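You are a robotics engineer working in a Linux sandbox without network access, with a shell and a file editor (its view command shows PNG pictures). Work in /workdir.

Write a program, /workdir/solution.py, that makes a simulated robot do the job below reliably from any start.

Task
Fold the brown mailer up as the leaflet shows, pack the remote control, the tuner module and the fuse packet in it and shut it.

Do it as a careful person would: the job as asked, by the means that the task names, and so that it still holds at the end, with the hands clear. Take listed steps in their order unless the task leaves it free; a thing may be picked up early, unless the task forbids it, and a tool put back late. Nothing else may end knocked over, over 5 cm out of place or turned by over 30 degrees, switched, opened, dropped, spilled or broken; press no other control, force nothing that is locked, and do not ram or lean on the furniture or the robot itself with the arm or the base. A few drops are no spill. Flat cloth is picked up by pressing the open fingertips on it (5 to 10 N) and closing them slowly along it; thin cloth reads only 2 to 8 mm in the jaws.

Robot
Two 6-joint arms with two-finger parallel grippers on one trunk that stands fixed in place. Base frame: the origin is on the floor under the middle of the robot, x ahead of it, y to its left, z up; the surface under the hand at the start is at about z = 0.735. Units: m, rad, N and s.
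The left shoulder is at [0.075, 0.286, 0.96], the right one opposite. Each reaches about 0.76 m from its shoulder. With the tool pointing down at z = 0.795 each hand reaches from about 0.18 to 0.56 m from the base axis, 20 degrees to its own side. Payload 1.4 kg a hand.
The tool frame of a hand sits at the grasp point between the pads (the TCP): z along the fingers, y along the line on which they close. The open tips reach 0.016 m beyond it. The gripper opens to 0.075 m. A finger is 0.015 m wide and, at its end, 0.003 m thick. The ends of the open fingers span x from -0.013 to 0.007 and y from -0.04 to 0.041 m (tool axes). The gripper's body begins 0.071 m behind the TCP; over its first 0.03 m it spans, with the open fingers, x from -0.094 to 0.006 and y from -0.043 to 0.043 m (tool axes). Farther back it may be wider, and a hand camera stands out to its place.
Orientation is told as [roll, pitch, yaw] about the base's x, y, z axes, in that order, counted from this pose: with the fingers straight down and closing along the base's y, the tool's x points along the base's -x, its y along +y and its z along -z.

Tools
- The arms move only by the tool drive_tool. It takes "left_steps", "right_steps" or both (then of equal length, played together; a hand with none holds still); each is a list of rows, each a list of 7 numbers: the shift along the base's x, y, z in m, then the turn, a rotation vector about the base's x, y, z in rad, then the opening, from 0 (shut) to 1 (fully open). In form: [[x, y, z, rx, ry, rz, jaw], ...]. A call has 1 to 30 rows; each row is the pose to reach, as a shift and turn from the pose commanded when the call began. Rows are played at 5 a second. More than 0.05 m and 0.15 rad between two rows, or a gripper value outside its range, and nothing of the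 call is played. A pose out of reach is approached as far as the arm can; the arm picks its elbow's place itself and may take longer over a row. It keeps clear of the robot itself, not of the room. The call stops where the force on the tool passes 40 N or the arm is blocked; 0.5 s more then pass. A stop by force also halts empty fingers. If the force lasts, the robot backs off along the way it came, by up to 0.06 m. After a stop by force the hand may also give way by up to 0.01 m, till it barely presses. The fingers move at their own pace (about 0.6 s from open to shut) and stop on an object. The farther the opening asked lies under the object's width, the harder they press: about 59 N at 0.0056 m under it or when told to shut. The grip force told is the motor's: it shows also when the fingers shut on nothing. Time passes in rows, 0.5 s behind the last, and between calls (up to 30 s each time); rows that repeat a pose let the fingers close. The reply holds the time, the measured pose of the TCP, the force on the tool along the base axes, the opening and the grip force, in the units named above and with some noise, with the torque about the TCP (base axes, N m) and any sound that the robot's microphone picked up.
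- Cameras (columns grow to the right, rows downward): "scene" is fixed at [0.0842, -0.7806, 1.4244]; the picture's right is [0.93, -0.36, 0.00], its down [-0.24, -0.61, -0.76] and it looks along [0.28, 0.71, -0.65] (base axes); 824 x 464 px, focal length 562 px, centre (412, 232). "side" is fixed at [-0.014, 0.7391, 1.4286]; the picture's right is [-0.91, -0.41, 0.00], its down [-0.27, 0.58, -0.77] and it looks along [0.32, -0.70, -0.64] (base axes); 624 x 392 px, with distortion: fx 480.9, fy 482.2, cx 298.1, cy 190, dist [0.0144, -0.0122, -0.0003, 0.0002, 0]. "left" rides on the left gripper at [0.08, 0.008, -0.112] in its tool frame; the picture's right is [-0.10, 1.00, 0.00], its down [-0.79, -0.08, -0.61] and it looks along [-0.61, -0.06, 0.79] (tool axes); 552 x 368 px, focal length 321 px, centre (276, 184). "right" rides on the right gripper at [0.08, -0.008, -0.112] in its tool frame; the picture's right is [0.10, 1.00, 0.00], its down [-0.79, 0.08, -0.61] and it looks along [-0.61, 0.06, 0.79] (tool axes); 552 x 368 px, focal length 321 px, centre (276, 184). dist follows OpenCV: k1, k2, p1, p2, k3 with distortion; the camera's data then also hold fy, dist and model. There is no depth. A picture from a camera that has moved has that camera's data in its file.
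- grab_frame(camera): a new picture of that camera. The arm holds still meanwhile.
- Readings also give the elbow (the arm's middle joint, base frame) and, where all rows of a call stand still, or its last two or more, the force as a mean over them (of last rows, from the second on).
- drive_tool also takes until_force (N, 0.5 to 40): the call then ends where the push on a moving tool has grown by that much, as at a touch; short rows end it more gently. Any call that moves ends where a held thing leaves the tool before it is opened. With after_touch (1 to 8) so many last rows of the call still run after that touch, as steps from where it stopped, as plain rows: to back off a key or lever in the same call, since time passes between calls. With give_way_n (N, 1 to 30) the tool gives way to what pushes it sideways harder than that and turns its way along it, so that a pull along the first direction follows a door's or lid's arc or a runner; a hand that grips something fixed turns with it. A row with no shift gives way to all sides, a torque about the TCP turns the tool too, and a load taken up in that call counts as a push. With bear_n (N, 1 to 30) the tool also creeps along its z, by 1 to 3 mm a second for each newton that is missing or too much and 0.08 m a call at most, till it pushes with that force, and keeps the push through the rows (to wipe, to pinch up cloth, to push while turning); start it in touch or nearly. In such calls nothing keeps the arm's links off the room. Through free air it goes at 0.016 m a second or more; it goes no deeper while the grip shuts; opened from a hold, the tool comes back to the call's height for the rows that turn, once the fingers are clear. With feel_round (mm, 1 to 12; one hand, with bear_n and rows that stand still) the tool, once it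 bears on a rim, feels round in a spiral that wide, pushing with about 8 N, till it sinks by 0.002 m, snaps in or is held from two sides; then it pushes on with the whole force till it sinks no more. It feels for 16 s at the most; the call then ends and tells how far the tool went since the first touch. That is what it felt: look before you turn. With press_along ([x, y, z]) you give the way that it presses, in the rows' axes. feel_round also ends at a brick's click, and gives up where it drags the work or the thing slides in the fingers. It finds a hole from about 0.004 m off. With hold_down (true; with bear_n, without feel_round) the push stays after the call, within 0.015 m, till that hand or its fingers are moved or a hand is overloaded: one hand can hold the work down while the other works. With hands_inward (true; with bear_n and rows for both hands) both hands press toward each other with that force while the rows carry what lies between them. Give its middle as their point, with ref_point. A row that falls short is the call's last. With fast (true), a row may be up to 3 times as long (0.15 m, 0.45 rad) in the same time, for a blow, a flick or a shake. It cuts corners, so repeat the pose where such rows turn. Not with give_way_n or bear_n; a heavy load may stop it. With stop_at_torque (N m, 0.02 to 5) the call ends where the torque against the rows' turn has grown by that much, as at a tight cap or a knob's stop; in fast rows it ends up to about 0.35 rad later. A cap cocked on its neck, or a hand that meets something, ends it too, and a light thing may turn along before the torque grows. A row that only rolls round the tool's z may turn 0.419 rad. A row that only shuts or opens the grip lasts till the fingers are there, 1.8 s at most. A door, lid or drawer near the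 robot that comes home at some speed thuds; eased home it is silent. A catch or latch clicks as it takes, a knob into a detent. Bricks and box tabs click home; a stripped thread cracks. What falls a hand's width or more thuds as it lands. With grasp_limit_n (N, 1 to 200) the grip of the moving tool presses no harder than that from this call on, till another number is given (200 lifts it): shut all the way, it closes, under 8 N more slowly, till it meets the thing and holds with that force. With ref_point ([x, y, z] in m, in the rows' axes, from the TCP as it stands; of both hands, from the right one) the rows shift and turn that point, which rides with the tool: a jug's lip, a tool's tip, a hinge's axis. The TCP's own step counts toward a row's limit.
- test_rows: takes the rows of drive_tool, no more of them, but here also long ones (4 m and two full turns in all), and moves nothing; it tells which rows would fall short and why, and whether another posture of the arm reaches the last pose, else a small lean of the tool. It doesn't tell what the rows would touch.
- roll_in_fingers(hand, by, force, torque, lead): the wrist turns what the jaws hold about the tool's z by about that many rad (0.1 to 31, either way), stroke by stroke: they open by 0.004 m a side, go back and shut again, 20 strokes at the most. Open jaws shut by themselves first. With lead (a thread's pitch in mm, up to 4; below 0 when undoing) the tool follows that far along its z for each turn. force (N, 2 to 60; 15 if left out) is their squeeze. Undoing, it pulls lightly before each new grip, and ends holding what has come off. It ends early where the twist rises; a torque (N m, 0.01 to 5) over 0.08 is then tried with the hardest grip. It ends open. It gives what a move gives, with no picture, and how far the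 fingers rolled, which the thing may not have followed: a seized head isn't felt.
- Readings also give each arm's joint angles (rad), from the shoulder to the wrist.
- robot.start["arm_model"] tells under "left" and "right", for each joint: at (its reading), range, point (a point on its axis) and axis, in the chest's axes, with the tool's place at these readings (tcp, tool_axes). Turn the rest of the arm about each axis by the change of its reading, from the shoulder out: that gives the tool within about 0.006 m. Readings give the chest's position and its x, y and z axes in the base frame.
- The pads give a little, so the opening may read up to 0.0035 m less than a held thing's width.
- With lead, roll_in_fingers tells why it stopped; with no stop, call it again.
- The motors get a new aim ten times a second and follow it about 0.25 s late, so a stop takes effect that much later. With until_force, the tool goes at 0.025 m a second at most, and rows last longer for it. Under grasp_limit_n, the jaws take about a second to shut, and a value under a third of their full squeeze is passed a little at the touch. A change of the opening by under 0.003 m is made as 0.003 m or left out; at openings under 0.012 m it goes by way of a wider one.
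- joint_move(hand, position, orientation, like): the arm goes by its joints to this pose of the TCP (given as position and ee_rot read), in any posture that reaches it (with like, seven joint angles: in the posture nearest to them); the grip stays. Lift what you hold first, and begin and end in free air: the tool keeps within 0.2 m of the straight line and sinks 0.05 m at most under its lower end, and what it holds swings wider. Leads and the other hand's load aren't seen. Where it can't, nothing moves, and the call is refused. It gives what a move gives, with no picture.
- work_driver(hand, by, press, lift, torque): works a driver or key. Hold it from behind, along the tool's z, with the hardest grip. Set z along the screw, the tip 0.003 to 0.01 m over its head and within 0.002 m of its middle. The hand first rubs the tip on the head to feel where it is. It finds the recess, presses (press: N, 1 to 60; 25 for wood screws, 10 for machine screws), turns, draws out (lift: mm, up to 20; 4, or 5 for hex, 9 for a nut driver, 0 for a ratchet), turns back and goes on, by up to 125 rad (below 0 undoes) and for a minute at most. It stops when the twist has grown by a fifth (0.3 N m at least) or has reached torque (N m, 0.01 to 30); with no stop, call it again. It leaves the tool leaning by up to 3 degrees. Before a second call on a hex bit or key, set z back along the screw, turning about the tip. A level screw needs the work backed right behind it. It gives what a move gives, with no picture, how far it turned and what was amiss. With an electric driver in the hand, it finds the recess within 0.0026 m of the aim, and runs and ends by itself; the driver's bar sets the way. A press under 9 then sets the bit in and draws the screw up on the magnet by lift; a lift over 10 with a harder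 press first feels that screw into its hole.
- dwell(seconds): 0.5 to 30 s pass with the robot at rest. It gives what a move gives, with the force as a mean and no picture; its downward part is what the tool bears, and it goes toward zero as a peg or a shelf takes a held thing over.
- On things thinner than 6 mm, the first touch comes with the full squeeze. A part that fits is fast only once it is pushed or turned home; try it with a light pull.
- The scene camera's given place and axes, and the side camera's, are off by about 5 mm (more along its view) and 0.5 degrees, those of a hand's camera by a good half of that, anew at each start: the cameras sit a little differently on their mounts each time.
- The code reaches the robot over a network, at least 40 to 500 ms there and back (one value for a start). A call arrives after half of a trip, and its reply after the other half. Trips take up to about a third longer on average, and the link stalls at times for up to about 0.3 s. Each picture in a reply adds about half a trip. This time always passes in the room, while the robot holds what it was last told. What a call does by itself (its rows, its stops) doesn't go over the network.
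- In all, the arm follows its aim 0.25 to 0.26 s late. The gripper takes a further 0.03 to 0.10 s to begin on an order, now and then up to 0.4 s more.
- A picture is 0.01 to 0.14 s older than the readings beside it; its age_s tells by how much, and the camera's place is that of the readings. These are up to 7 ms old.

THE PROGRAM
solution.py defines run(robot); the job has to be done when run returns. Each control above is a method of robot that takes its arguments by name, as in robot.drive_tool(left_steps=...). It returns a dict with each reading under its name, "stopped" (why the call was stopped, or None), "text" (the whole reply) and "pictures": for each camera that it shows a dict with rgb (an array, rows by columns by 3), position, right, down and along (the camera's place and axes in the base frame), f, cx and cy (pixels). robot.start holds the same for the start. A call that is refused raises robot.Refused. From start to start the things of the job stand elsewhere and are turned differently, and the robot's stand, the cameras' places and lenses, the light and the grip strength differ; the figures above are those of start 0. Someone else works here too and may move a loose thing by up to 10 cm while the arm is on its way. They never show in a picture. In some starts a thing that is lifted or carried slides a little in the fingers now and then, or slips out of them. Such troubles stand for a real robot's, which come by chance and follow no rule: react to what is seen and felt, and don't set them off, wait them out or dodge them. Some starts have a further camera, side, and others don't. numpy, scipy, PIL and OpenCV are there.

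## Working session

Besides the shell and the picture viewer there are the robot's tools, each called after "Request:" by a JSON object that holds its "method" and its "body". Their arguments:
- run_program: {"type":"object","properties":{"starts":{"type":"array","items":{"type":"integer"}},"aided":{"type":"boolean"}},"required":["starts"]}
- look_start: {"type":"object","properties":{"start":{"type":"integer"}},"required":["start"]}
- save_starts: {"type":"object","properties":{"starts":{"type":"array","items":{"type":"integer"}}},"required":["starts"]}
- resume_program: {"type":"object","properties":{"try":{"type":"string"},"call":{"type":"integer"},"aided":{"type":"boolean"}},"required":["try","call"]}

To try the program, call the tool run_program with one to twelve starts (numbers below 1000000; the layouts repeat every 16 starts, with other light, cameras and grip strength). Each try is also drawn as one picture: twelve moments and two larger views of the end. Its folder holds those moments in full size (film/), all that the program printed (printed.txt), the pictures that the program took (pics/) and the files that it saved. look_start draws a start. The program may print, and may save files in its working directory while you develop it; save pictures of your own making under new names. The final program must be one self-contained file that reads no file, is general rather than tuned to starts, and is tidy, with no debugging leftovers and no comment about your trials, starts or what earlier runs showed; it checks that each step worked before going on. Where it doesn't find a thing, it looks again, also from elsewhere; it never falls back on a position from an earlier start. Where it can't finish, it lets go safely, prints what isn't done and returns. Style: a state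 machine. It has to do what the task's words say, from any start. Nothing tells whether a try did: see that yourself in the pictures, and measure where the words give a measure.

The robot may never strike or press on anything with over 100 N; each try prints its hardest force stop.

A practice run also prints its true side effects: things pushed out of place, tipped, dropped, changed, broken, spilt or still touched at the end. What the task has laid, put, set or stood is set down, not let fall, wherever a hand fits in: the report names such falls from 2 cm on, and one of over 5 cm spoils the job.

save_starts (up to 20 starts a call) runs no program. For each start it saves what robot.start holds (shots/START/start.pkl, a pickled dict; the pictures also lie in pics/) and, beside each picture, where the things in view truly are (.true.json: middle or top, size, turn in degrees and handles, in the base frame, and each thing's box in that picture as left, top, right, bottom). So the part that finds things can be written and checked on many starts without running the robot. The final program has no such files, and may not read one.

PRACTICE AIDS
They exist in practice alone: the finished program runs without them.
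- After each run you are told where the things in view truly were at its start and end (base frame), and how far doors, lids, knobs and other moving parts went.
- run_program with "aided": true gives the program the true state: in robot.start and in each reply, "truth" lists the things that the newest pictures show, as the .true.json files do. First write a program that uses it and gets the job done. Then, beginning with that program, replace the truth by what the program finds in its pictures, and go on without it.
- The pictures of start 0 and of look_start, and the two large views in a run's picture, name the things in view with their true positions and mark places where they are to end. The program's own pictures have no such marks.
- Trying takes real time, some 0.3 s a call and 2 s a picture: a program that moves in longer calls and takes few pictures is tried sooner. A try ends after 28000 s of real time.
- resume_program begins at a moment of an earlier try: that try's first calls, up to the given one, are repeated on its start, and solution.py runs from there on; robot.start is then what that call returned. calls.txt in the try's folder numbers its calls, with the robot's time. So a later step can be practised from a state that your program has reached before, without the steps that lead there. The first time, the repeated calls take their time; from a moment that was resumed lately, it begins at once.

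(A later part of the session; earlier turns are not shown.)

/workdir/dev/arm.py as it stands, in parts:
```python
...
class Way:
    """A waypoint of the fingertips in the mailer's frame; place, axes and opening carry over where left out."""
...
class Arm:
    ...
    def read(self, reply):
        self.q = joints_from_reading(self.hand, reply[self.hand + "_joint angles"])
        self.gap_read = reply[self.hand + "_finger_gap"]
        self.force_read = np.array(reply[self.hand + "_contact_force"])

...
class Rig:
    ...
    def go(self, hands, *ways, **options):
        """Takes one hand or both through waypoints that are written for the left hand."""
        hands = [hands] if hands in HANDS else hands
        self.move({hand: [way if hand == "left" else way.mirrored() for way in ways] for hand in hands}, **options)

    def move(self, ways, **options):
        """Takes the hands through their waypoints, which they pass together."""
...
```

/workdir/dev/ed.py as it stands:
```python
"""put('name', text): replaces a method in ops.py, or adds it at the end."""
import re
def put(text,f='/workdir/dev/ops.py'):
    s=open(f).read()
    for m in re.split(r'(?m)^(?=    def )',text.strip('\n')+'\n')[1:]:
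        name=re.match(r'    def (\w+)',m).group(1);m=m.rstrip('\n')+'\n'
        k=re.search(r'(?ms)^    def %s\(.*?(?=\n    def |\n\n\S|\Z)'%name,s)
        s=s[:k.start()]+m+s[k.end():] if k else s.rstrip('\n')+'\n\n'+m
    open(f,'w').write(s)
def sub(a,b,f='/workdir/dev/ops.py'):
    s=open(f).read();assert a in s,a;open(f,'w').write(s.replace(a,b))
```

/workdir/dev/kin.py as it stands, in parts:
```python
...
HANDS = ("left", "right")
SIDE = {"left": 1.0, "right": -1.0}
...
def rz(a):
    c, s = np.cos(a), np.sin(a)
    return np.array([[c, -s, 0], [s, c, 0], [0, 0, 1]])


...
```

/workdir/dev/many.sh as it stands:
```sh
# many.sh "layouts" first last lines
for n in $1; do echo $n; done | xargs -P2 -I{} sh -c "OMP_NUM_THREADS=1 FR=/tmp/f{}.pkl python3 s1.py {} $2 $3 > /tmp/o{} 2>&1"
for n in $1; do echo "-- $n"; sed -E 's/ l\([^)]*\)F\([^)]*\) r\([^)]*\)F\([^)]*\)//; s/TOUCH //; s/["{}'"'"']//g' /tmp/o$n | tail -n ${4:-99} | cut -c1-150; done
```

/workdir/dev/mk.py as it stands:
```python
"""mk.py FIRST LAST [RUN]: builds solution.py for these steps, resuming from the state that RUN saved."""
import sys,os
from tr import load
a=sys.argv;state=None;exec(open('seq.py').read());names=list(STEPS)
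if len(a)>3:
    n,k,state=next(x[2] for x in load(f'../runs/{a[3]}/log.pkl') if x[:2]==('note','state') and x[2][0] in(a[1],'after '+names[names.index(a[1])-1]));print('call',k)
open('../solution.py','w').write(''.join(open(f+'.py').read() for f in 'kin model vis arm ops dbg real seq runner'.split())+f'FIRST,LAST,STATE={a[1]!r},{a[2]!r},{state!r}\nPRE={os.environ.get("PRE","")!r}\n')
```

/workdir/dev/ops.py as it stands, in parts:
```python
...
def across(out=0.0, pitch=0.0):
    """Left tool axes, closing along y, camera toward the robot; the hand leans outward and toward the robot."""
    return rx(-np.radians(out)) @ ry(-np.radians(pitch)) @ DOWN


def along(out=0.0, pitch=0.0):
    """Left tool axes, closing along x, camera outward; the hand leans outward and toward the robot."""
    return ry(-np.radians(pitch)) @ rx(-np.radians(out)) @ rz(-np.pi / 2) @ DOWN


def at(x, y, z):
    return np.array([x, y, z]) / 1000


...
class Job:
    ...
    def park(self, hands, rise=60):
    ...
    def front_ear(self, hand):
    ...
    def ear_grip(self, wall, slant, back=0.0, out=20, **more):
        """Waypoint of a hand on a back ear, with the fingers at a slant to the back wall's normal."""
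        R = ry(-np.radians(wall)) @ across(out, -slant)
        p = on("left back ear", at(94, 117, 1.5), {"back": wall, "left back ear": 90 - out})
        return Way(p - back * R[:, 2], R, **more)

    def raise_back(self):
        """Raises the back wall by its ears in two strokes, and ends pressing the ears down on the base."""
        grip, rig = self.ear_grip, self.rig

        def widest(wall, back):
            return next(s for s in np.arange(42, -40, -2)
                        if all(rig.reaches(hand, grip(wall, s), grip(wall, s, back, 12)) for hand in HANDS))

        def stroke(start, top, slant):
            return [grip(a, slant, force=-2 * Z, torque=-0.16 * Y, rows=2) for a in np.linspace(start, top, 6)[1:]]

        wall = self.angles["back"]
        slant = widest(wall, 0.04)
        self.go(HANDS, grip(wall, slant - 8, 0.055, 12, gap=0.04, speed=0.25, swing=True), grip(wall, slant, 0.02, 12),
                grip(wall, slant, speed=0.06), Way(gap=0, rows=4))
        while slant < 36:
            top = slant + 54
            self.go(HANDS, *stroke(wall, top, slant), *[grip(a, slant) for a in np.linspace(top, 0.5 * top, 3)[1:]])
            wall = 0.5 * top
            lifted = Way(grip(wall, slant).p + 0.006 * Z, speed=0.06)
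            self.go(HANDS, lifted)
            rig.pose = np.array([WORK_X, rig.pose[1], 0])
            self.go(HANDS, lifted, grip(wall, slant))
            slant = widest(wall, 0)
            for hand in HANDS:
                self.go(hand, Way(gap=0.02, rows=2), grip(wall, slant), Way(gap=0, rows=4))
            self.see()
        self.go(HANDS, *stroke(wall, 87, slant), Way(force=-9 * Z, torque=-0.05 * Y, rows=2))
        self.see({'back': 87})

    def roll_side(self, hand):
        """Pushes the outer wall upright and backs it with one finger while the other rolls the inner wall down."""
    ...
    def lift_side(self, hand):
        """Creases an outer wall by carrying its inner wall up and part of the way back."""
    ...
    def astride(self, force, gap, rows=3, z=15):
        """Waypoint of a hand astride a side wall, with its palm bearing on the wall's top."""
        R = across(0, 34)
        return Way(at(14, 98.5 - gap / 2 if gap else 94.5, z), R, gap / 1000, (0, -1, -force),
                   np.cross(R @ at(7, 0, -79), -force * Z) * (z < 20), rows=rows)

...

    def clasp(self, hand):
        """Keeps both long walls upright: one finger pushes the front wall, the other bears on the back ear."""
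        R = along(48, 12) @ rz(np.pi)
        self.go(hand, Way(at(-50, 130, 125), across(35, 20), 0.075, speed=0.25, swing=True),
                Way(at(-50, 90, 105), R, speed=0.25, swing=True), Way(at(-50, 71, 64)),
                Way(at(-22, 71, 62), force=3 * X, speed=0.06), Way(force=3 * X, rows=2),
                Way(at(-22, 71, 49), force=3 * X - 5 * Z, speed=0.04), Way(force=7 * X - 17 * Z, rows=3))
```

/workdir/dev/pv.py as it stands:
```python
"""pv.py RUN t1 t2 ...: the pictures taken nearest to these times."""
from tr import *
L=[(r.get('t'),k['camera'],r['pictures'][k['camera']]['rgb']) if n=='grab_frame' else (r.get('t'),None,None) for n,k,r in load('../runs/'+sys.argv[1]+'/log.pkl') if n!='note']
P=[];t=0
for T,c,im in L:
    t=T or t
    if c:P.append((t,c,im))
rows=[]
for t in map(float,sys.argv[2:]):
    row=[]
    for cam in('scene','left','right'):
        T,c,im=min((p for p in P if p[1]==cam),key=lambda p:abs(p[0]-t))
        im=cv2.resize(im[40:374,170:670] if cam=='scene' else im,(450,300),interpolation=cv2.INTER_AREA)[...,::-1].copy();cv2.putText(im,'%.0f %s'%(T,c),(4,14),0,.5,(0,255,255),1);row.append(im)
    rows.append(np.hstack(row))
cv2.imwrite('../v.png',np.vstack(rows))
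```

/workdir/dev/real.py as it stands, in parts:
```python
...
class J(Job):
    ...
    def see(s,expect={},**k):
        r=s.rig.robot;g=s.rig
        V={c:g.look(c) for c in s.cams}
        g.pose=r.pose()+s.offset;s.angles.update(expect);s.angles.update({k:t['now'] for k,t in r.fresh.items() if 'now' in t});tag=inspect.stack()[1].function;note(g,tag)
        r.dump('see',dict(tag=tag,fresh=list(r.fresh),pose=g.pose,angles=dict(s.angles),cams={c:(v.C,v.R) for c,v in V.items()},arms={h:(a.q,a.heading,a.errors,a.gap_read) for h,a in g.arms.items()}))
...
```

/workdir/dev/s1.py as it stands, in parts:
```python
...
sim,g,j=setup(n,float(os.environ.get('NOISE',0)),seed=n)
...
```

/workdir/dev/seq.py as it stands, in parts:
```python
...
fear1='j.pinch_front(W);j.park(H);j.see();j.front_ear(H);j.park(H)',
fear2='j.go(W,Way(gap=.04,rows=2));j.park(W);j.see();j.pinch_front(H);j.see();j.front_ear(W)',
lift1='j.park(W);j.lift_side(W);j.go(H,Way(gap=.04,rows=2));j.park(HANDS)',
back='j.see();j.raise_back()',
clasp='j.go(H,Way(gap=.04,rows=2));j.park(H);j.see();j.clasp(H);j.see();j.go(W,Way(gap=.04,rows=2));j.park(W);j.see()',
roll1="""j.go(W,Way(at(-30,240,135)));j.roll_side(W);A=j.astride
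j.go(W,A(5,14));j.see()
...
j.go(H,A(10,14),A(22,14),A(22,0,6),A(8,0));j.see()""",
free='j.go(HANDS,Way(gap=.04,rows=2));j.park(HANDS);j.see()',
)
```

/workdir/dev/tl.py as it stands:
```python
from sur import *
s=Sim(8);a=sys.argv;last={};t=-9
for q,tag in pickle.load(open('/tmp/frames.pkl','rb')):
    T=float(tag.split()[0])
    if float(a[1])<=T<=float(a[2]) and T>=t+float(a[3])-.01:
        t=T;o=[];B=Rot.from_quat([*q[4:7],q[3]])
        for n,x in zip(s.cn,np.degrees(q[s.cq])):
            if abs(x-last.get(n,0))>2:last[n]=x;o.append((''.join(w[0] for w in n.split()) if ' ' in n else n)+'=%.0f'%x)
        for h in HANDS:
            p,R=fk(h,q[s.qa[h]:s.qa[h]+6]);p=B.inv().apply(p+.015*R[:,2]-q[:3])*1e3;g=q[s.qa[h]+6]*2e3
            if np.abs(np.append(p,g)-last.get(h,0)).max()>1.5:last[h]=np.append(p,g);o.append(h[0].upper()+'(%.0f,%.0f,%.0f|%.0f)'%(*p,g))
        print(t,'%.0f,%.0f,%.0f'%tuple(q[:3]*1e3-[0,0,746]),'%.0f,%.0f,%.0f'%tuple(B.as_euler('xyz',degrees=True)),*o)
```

```bash
cd /workdir/dev; python3 - <<'E'
from ed import *
sub("lift1='j.park(W);j.lift_side(W);j.go","lift1='j.go",'seq.py')
sub("j.go(W,Way(at(-30,240,135)));","j.lift_side(W);",'seq.py')
E
sh many.sh "8" lift1 free 34;cp /tmp/f8.pkl /tmp/frames.pkl; python3 tl.py 168 192 1
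```

```text
-- 8
140 <module> (364,3,-0) 2 front=69
158 raise_back (383,1,0) 0 back=31 lbe=69 rbe=70
162 raise_back (380,1,-0) 1 back=87
167 <module> (380,1,0) 1 lbe=91
175 <module> (386,4,-0) -3 front=87 rbe=67
180 <module> (387,4,-0) -3 front=84 back=90 rbe=91
191 lift_side (390,6,-0) -3 ro=38 ri=15
200 roll_side (390,7,-0) -4 rfe=90 ro=90 rt=50 ri=124
201 <module> (390,7,-0) -4 rt=53
204 <module> (390,7,-0) -4 lbe=89 rt=60 ri=115
208 <module> (390,7,-0) -4 rt=64
212 <module> (391,7,-0) -4 lbe=86 rt=69 ri=111
213 <module> (391,7,-0) -4 rt=52 ri=104
221 <module> (386,0,1) -2 back=86 lbe=91 ri=125
232 lift_side (382,-2,0) -1 lo=37 li=14
241 roll_side (382,-4,-0) -1 lo=90 lt=50 li=124 rt=49
243 <module> (382,-4,-0) -1 
246 <module> (382,-4,-0) -1 lfe=91 lt=61 li=116
249 <module> (382,-4,-0) -1 lt=65
253 <module> (382,-4,-0) -1 lt=69 li=111
258 !  right wing/right palm, left palm/left wing, left wing/left palm, right top/right palm
258 <module> (373,-2,144) -0 back=83 lid=-15 lw=-12 lt=26 li=116 rt=18 ri=121
168.0 380,1,0 0,0,1 front=69 back=88 lfe=93 lbe=91 li=34 rfe=93 rbe=71 ri=32 L(-37,178,123|55) R(37,-102,36|3)
169.0 380,1,0 0,0,1 L(-52,130,123|75)
170.0 380,1,0 0,0,1 L(-57,109,114|75)
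171.0 380,1,0 0,0,1 L(-56,94,108|75)
172.0 380,1,0 0,0,1 L(-53,73,61|75)
173.0 386,4,-0 0,0,-3 front=91 rbe=67 L(-22,69,65|75)
174.0 386,4,-0 -0,0,-3 front=87 lbe=94 L(-24,69,49|75)
175.0 386,4,-0 -0,0,-3 L(-25,70,48|75)
176.0 386,4,-0 -0,0,-3 rbe=81 R(27,-110,27|33)
177.0 387,4,-0 -0,0,-3 front=85 back=90 rbe=86 L(-26,69,46|75) R(30,-109,30|40)
178.0 387,4,-0 -0,0,-3 rbe=91 R(23,-110,81|40)
179.0 387,4,-0 -0,0,-3 R(-1,-167,95|40)
180.0 387,4,-0 -0,0,-3 R(-33,-202,128|40)
181.0 387,4,-0 -0,0,-3 R(-25,-206,108|40)
182.0 387,4,-0 -0,0,-3 R(-31,-238,65|40)
183.0 387,4,-0 -0,0,-3 R(-18,-216,31|40)
184.0 387,4,0 -0,0,-3 front=83 ri=37 R(-16,-210,28|3)
185.0 388,5,9 -6,0,-3 lbe=99 lo=6 ro=9 ri=46 L(-26,65,42|75) R(-16,-198,51|3)
186.0 389,6,1 -0,0,-3 lbe=94 lo=0 ro=67 ri=17 L(-26,67,44|75) R(-16,-134,116|3)
187.0 389,6,-0 -0,0,-3 ro=81 ri=9 R(-16,-110,122|3)
188.0 389,6,0 -0,0,-3 ro=60 ri=21 R(-16,-143,112|3)
189.0 390,6,-0 -0,0,-3 ro=38 ri=15 R(-17,-184,85|40)
190.0 390,6,-0 -0,0,-3 R(-34,-235,131|40)
191.0 390,6,-0 -0,0,-3 lbe=92 R(-33,-243,133|40)
192.0 390,6,-0 -0,0,-3 R(-1,-254,83|62)
```

```bash
cd /workdir/dev; python3 - <<'E'
from ed import *
put('''
    def clasp(self, hand):
        """Keeps both long walls upright: one finger pushes the front wall, the other bears on the back ear."""
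        R = along(52, 10) @ rz(np.pi)
        self.go(hand, Way(at(-50, 130, 125), across(35, 20), 0.075, speed=0.25, swing=True),
                Way(at(-50, 90, 105), R, speed=0.25, swing=True), Way(at(-50, 66, 66)),
                Way(at(-22, 66, 60), force=X, speed=0.05), Way(force=X, rows=2),
                Way(at(-22, 66, 50), force=2.5 * X - 4 * Z, speed=0.03), Way(force=9.5 * X - 17 * Z, rows=3))
        self.see()
        self.lean(hand, 9.5 * X - 17 * Z, 0.071)

    def lean(self, hand, force, gap=None):
        """Makes a hand exert a force at the place where it has got to."""
        self.rig.move({hand: [Way(*self.rig.at(hand), gap, force * [1, SIDE[hand], 1], rows=2)]})
''')
E
sh many.sh "8" clasp free 34;cp /tmp/f8.pkl /tmp/frames.pkl; python3 tl.py 172 182 1
```

```text
-- 8
167 <module> (380,1,0) 1 lbe=91
175 clasp (382,2,-0) -0 front=90 lbe=94
177 <module> (383,2,-0) -1 
182 <module> (385,3,-0) -1 back=90 rfe=98 rbe=91
192 lift_side (392,5,0) -2 lbe=92 rfe=93 ro=37 ri=16
201 roll_side (394,7,-0) -2 ro=90 rt=50 ri=124
203 <module> (394,7,-0) -2 
206 <module> (394,7,-0) -2 lbe=89 rt=88 ri=89
209 !  sound: a click
209 <module> (394,7,-0) -2 rfe=90 rt=91
213 <module> (394,7,-0) -2 
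215 <module> (394,7,-0) -2 
223 <module> (392,-0,0) -1 lbe=91
234 lift_side (389,-2,0) -1 lo=37 li=15
243 roll_side (388,-5,0) -1 lfe=90 lo=90 lt=50 li=124
244 <module> (388,-5,-0) -1 
247 <module> (388,-5,-0) -1 lt=69 li=108
251 !  sound: a click
251 <module> (388,-5,-0) -1 lt=90 li=91
255 <module> (388,-5,-0) -1 
260 <module> (333,-7,58) 2 
172.0 380,1,0 0,0,1 front=69 back=88 lfe=93 lbe=91 li=34 rfe=93 rbe=71 ri=32 L(-53,72,71|75) R(37,-102,36|3)
173.0 381,1,0 0,0,1 front=90 L(-22,66,60|75)
174.0 381,1,-0 0,0,0 front=88 lbe=94 L(-24,65,53|75)
175.0 382,2,-0 -0,0,-0 L(-23,65,51|75)
176.0 382,2,-0 -0,0,-0 front=91
177.0 383,2,-0 -0,0,-1 L(-24,66,48|71)
178.0 385,3,-0 -0,0,-1 rfe=101 rbe=86 L(-25,66,46|71) R(29,-110,30|40)
179.0 385,3,-0 -0,0,-1
180.0 385,3,-0 -0,0,-1 lbe=92 rfe=98 rbe=91 R(7,-132,86|40)
181.0 385,3,-0 -0,0,-1 R(-30,-201,126|40)
182.0 385,3,-0 -0,0,-1 R(-34,-203,128|40)
```

```bash
cd /workdir/dev; python3 - <<'E'
from ed import *
sub("x[2][0] in(a[1],'after '+names[names.index(a[1])-1]))","x[2][0] in(a[4:] or (a[1],'after '+names[names.index(a[1])-1])))",'mk.py')
sub("free='j.go(HANDS,Way(gap=.04,rows=2));","free='j.go(HANDS,Way(gap=.04,rows=2),j.astride(0,40,z=95));",'seq.py')
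sub("9.5 * X - 17 * Z","8.5 * X - 17 * Z")
E
sh many.sh "8" clasp free 9; PRE="r.verbose=1;j.H,j.W=j.W,j.H" python3 mk.py clasp free 013_start8 roll1
```

```text
-- 8
243 roll_side (384,-7,0) -0 lfe=90 lo=90 lt=50 li=124
244 <module> (384,-7,-0) -0 
247 <module> (384,-7,-0) -0 lt=67 li=110
251 <module> (384,-7,-0) -0 lt=72
255 !  sound: a click
255 <module> (384,-7,-0) -0 lt=90 li=90
257 !  arms: (-10, 7)
261 !  arms: (-5, 1)
261 <module> (381,-4,58) -1 
call 121
```

Request:
{"method": "resume_program", "body": {"try": "013_start8", "call": 121, "aided": true}}

```text
start 8: the program ran to its end; ended at 243 s after 28 calls; force stops 1, the hardest at 40 N; side effects: pk board is still touched; pk mailer front is still touched; pk mailer right inner is still touched; picture: runs/018_start8/film.png
truly, at the start (base frame, m): brown mailer middle [0.36, 0.005, 0.747], turned -90.0 degrees; remote control middle [0.419, 0.387, 0.754], turned -159.0 degrees; brown mailer inside top [0.364, 0.005, 0.749], turned -90.0 degrees; tuner module middle [0.575, -0.282, 0.754], turned 179.0 degrees; fuse packet middle [0.358, -0.346, 0.754], turned -142.0 degrees; brown mailer left front ear middle [0.269, 0.124, 0.747], turned to -0.0 degrees (shut 90.0, open 0.0); brown mailer right front ear middle [0.271, -0.116, 0.747], turned to -0.0 degrees (shut 90.0, open 0.0); brown mailer right wall top middle [0.362, -0.168, 0.747], turned to -0.0 degrees (shut 90.0, open 0.0); brown mailer right outer wall middle [0.361, -0.129, 0.747], turned to 0.0 degrees (shut 90.0, open 0.0); brown mailer right inner wall middle [0.362, -0.206, 0.747], turned to -0.0 degrees (shut 90.0, open 0.0); brown mailer front wall middle [0.269, 0.004, 0.747], turned to 0.0 degrees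 (shut 90.0, open 0.0); brown mailer left outer wall middle [0.359, 0.139, 0.747], turned to 0.0 degrees (shut 90.0, open 0.0); brown mailer left wall top middle [0.359, 0.178, 0.747], turned to -0.0 degrees (shut 90.0, open 0.0); brown mailer left inner wall middle [0.359, 0.216, 0.747], turned to -0.0 degrees (shut 90.0, open 0.0); brown mailer right back ear middle [0.452, -0.115, 0.747], turned to 0.0 degrees (shut 90.0, open 0.0); brown mailer left back ear middle [0.45, 0.125, 0.747], turned to 0.0 degrees (shut 90.0, open 0.0)
truly, at the end (base frame, m): brown mailer middle [0.421, -0.013, 0.754], turned -81.0 degrees; remote control middle [0.419, 0.387, 0.754], turned -159.0 degrees; brown mailer inside top [0.425, -0.012, 0.755], turned -81.0 degrees; tuner module middle [0.576, -0.282, 0.754], turned 179.0 degrees; fuse packet middle [0.358, -0.346, 0.754], turned -142.0 degrees; brown mailer right front ear middle [0.4, -0.111, 0.797], turned to 92.2 degrees (shut 90.0, open 0.0); brown mailer right outer wall middle [0.441, -0.145, 0.754], turned to -0.2 degrees (shut 90.0, open 0.0); brown mailer left inner wall middle [0.395, 0.186, 0.794], turned to 23.9 degrees (shut 90.0, open 0.0); brown mailer right wall top middle [0.447, -0.184, 0.754], turned to 3.0 degrees (shut 90.0, open 0.0); brown mailer front wall middle [0.361, -0.022, 0.795], turned to 76.6 degrees (shut 90.0, open 0.0); brown mailer right back ear middle [0.507, -0.105, 0.787], turned to 68.8 degrees (shut 90.0, open 0.0); brown mailer left wall top middle [0.397, 0.157, 0.77], turned to 5.9 degrees (shut 90.0, open 0.0); brown mailer right inner wall middle [0.454, -0.219, 0.767], turned to 19.5 degrees (shut 90.0, open 0.0); black work board middle [0.441, 0.005, 0.74], turned -90.0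 degrees; brown mailer back wall middle [0.505, 0.0, 0.768], turned to 41.3 degrees (shut 90.0, open 0.0); brown mailer left outer wall middle [0.402, 0.119, 0.761], turned to 12.6 degrees (shut 90.0, open 0.0)
truly, parts that move: brown mailer left front ear turns from 90 (shut) to 0 (open) degrees: -0 at the start, -0 to 74.6 on the way, 74.6 at the end; brown mailer right front ear turns from 90 (shut) to 0 (open) degrees: -0 at the start, -0 to 92.7 on the way, 92.2 at the end; brown mailer right wall top turns from 90 (shut) to 0 (open) degrees: -0 at the start, -0 to 4 on the way, 3 at the end; brown mailer right outer wall turns from 90 (shut) to 0 (open) degrees: 0 at the start, -0.2 to 8.1 on the way, -0.2 at the end; brown mailer right inner wall turns from 90 (shut) to 0 (open) degrees: -0 at the start, -0 to 22.8 on the way, 19.5 at the end; brown mailer front wall turns from 90 (shut) to 0 (open) degrees: 0 at the start, 0 to 92.5 on the way, 76.6 at the end; brown mailer left outer wall turns from 90 (shut) to 0 (open) degrees: 0 at the start, 0 to 33.9 on the way, 12.6 at the end; brown mailer left wall top turns from 90 (shut) to 0 (open) degrees: -0 at the start, -0 to 11.8 on the way, 5.9 at the end
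```

```bash
cd /workdir/dev; cat ../runs/018_start8/log.txt | cut -c1-160
```

```text
208 == clasp 121
209     lfe=73 rfe=100 rt=4 ri=23 front=75 lt=4 li=23 rbe=70 lbe=68 back=86 l(3,-2,4)2 r(-2,0,-1)40
212      l(3,-1,4)2 r(1,-0,1)40
212 <module> l(-6,-2,-7)F(3,-1,4) r(-2,3,-5)F(1,-0,1) (399,2,1) 2 
219     rfe=93 front=89 l(2,-0,5)2 r(-7,-4,9)75
220      l(3,-0,5)2 r(-14,-3,19)74
220 clasp l(-7,-0,-8)F(3,-0,5) r(2,-2,1)F(-14,-3,19) (400,1,0) 4 
222     front=92 l(2,-1,4)2 r(-8,2,16)72
222 <module> l(-7,-0,-8)F(2,-1,4) r(1,-2,-3)F(-8,2,16) (401,1,0) 4 rbe=67
224     rbe=63 lw=-8 l(-0,0,-1)40 r(-10,-0,17)72
227     ro=3 rbe=60 back=91 l(-3,0,0)41 r(-6,0,14)72
227 <module> l(-3,1,-1)F(-3,0,0) r(11,-10,-12)F(-6,0,14) (410,1,6) 5 
227 == roll1 140
236     ro=8 front=80 lo=34 lt=12 li=36 rbe=68 l(-1,2,-1)2 r(-1,4,6)71
240     ro=-0 ri=20 front=77 lo=13 lt=6 li=24 back=42 l(-2,-1,-0)41 r(-2,4,10)71
240 lift_side l(-2,-0,-2)F(-2,-1,-0) r(21,-32,-36)F(-2,4,10) (421,-13,7) 9 
243      l(-1,-2,0)70 r(-1,-1,4)71
243 ! stopped in row 9 (left hand): the force on the tool passed its limit at 40 N (the readings are from after the stop); the commanded pose is now the measure
243 TROUBLE Trouble('a move was cut short') ['roll_side', 'go', 'move', 'play']
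243 run l(-1,1,0)F(-1,-2,0) r(-1,0,-0)F(-1,-1,4) (421,-13,7) 9 
```

```bash
cd /workdir/dev; python3 pv.py 018_start8 220 222 227 240
```

```text
(no output)
```

View /workdir/v.png

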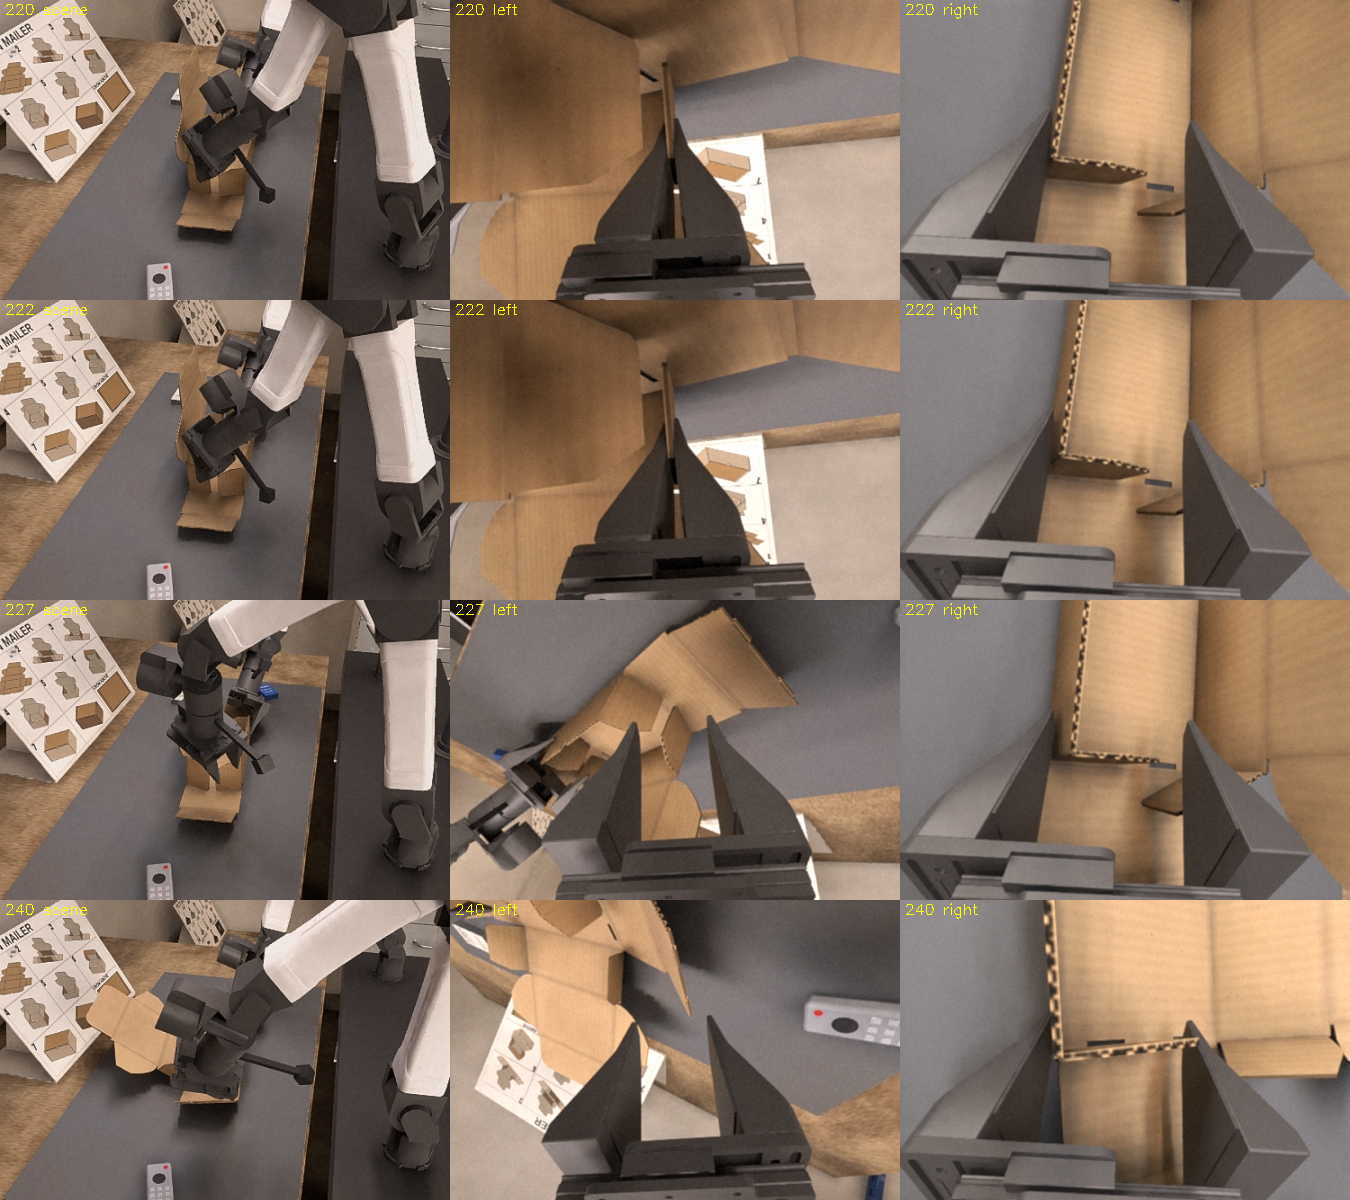

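```bash
cd /workdir/dev
python3 - <<'E'
from ed import *
put('''
    def clasp(self, hand):
        """Keeps both long walls upright: one finger pushes the front wall, the other bears on the back ear."""
        R, force = along(54, 10) @ rz(np.pi), np.array([8, -2.5, -18])
        self.go(hand, Way(at(-50, 130, 125), across(35, 20), 0.075, speed=0.25, swing=True),
                Way(at(-50, 90, 105), R, speed=0.25, swing=True), Way(at(-50, 65, 67)),
                Way(at(-23, 65, 62), force=X, speed=0.05), Way(force=X, rows=2), Way(at(-23, 65, 51), force=2 * X - 5 * Z, speed=0.03),
                Way(at(-22, 52, 51), force=(3, -2, -8), speed=0.03), Way(force=force, rows=3))
        self.see()
        self.lean(hand, force, 0.071)

    def pinch_back(self, hand):
        grip = self.ear_grip
        self.go(hand, Way(at(-10, 100, 135), across(0, 35), 0.036, speed=0.2), grip(87, 42, 0.045, 0), grip(87, 42, 0, 0, speed=0.08),
                Way(gap=0, rows=4), Way(force=-9 * Z, torque=-0.05 * Y, rows=2))

    def let_go(self, hands, gap=0.03):
        self.go(hands, Way(gap=gap, rows=2))
        self.park(hands)
''')
sub("*stroke(wall, 87, slant), Way(force=-9 * Z,","*stroke(wall, 87, slant), grip(87, slant, 0, 2, force=-9 * Z,")
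s=open('seq.py').read();a=s.index("clasp=");b=s.index("j.roll_side(W)")
s=s[:a]+'''lift1='j.let_go(W);j.see();j.lift_side(W);j.pinch_back(W)',
clasp='j.let_go(H);j.see();j.clasp(H);j.see();j.go(W,Way(gap=.03,rows=2),j.ear_grip(87,42,.045,0),Way(at(-10,100,140),across(0,30)),Way(at(-30,240,140),across(30,20),speed=.2));j.see()',
roll1="""'''+s[b:]
s=s.replace("lift1='j.go(H,Way(gap=.04,rows=2));j.park(HANDS)',\n","").replace("j.front_ear(W)'","j.front_ear(W);j.let_go(H);j.park(W)'").replace("j.go(HANDS,Way(gap=.04,rows=2),j.astride(0,40,z=95))","j.go(HANDS,Way(at(14,94,22),gap=.04,rows=3),Way(at(0,97,95),across(4,34)))")
open('seq.py','w').write(s)
E
sh many.sh "8" fear2 free 22
```

```text
-- 8
171 <module> (379,1,-0) 1 rbe=91
182 lift_side (380,1,0) 1 ro=39 ri=10
192 <module> (380,1,-0) 1 back=89 lbe=91
201 clasp (380,1,-0) 1 front=91 lbe=117
202 <module> (380,1,-0) 1 
206 <module> (381,1,-0) 1 
215 roll_side (381,1,-0) 1 ro=90 rt=50 ri=124
217 <module> (381,1,-0) 1 rt=53
220 <module> (381,1,-0) 1 rt=75 ri=102
223 !  sound: a click
223 <module> (381,1,-0) 1 rfe=90 rt=91 ri=90
227 <module> (382,1,-0) 1 
229 <module> (382,1,-0) 1 
237 <module> (377,-8,0) 2 front=88 lbe=91
247 lift_side (375,-9,0) 2 lo=38 li=14
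256 roll_side (375,-12,0) 2 lfe=90 lo=90 lt=50 li=124
258 <module> (375,-12,-0) 2 lt=53
261 <module> (375,-12,-0) 2 lt=72 li=105
264 !  sound: a click
264 <module> (375,-12,-0) 2 lt=90 li=91
268 <module> (375,-12,-0) 2 
274 <module> (373,-14,-0) 2 
```

```bash
cd /workdir; ls dev; wc -l dev/*.py
```

```text
arm.py
ba.py
build.sh
dbg.py
ed.py
em.py
em2.py
exp1.py
exp2.py
exp3.py
exp4.py
exp5.py
exp6.py
exp7.py
exp8.py
fake.py
film.py
fit0.pkl
fit0.py
fit1.pkl
fr.py
frc.py
k1.py
kin.py
lg.sh
many.sh
mk.py
model.py
mos.png
mosaic.py
mot0.py
ops.py
pr.py
pv.py
real.py
runner.py
s1.py
s2.py
seq.py
st.py
sur.py
tl.py
tr.py
tr2.py
tv.py
vis.py
   264 dev/arm.py
    24 dev/ba.py
    36 dev/dbg.py
    11 dev/ed.py
    26 dev/em.py
    26 dev/em2.py
    47 dev/exp1.py
    34 dev/exp2.py
    52 dev/exp3.py
    64 dev/exp4.py
    38 dev/exp5.py
    37 dev/exp6.py
    38 dev/exp7.py
    62 dev/exp8.py
    15 dev/fake.py
     3 dev/film.py
    62 dev/fit0.py
    19 dev/fr.py
    16 dev/frc.py
    10 dev/k1.py
   103 dev/kin.py
     7 dev/mk.py
    46 dev/model.py
    20 dev/mosaic.py
    53 dev/mot0.py
   253 dev/ops.py
    18 dev/pr.py
    15 dev/pv.py
    13 dev/real.py
    17 dev/runner.py
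    18 dev/s1.py
     5 dev/s2.py
    25 dev/seq.py
    14 dev/st.py
   147 dev/sur.py
    12 dev/tl.py
    28 dev/tr.py
    19 dev/tr2.py
    17 dev/tv.py
   166 dev/vis.py
  1880 total
```

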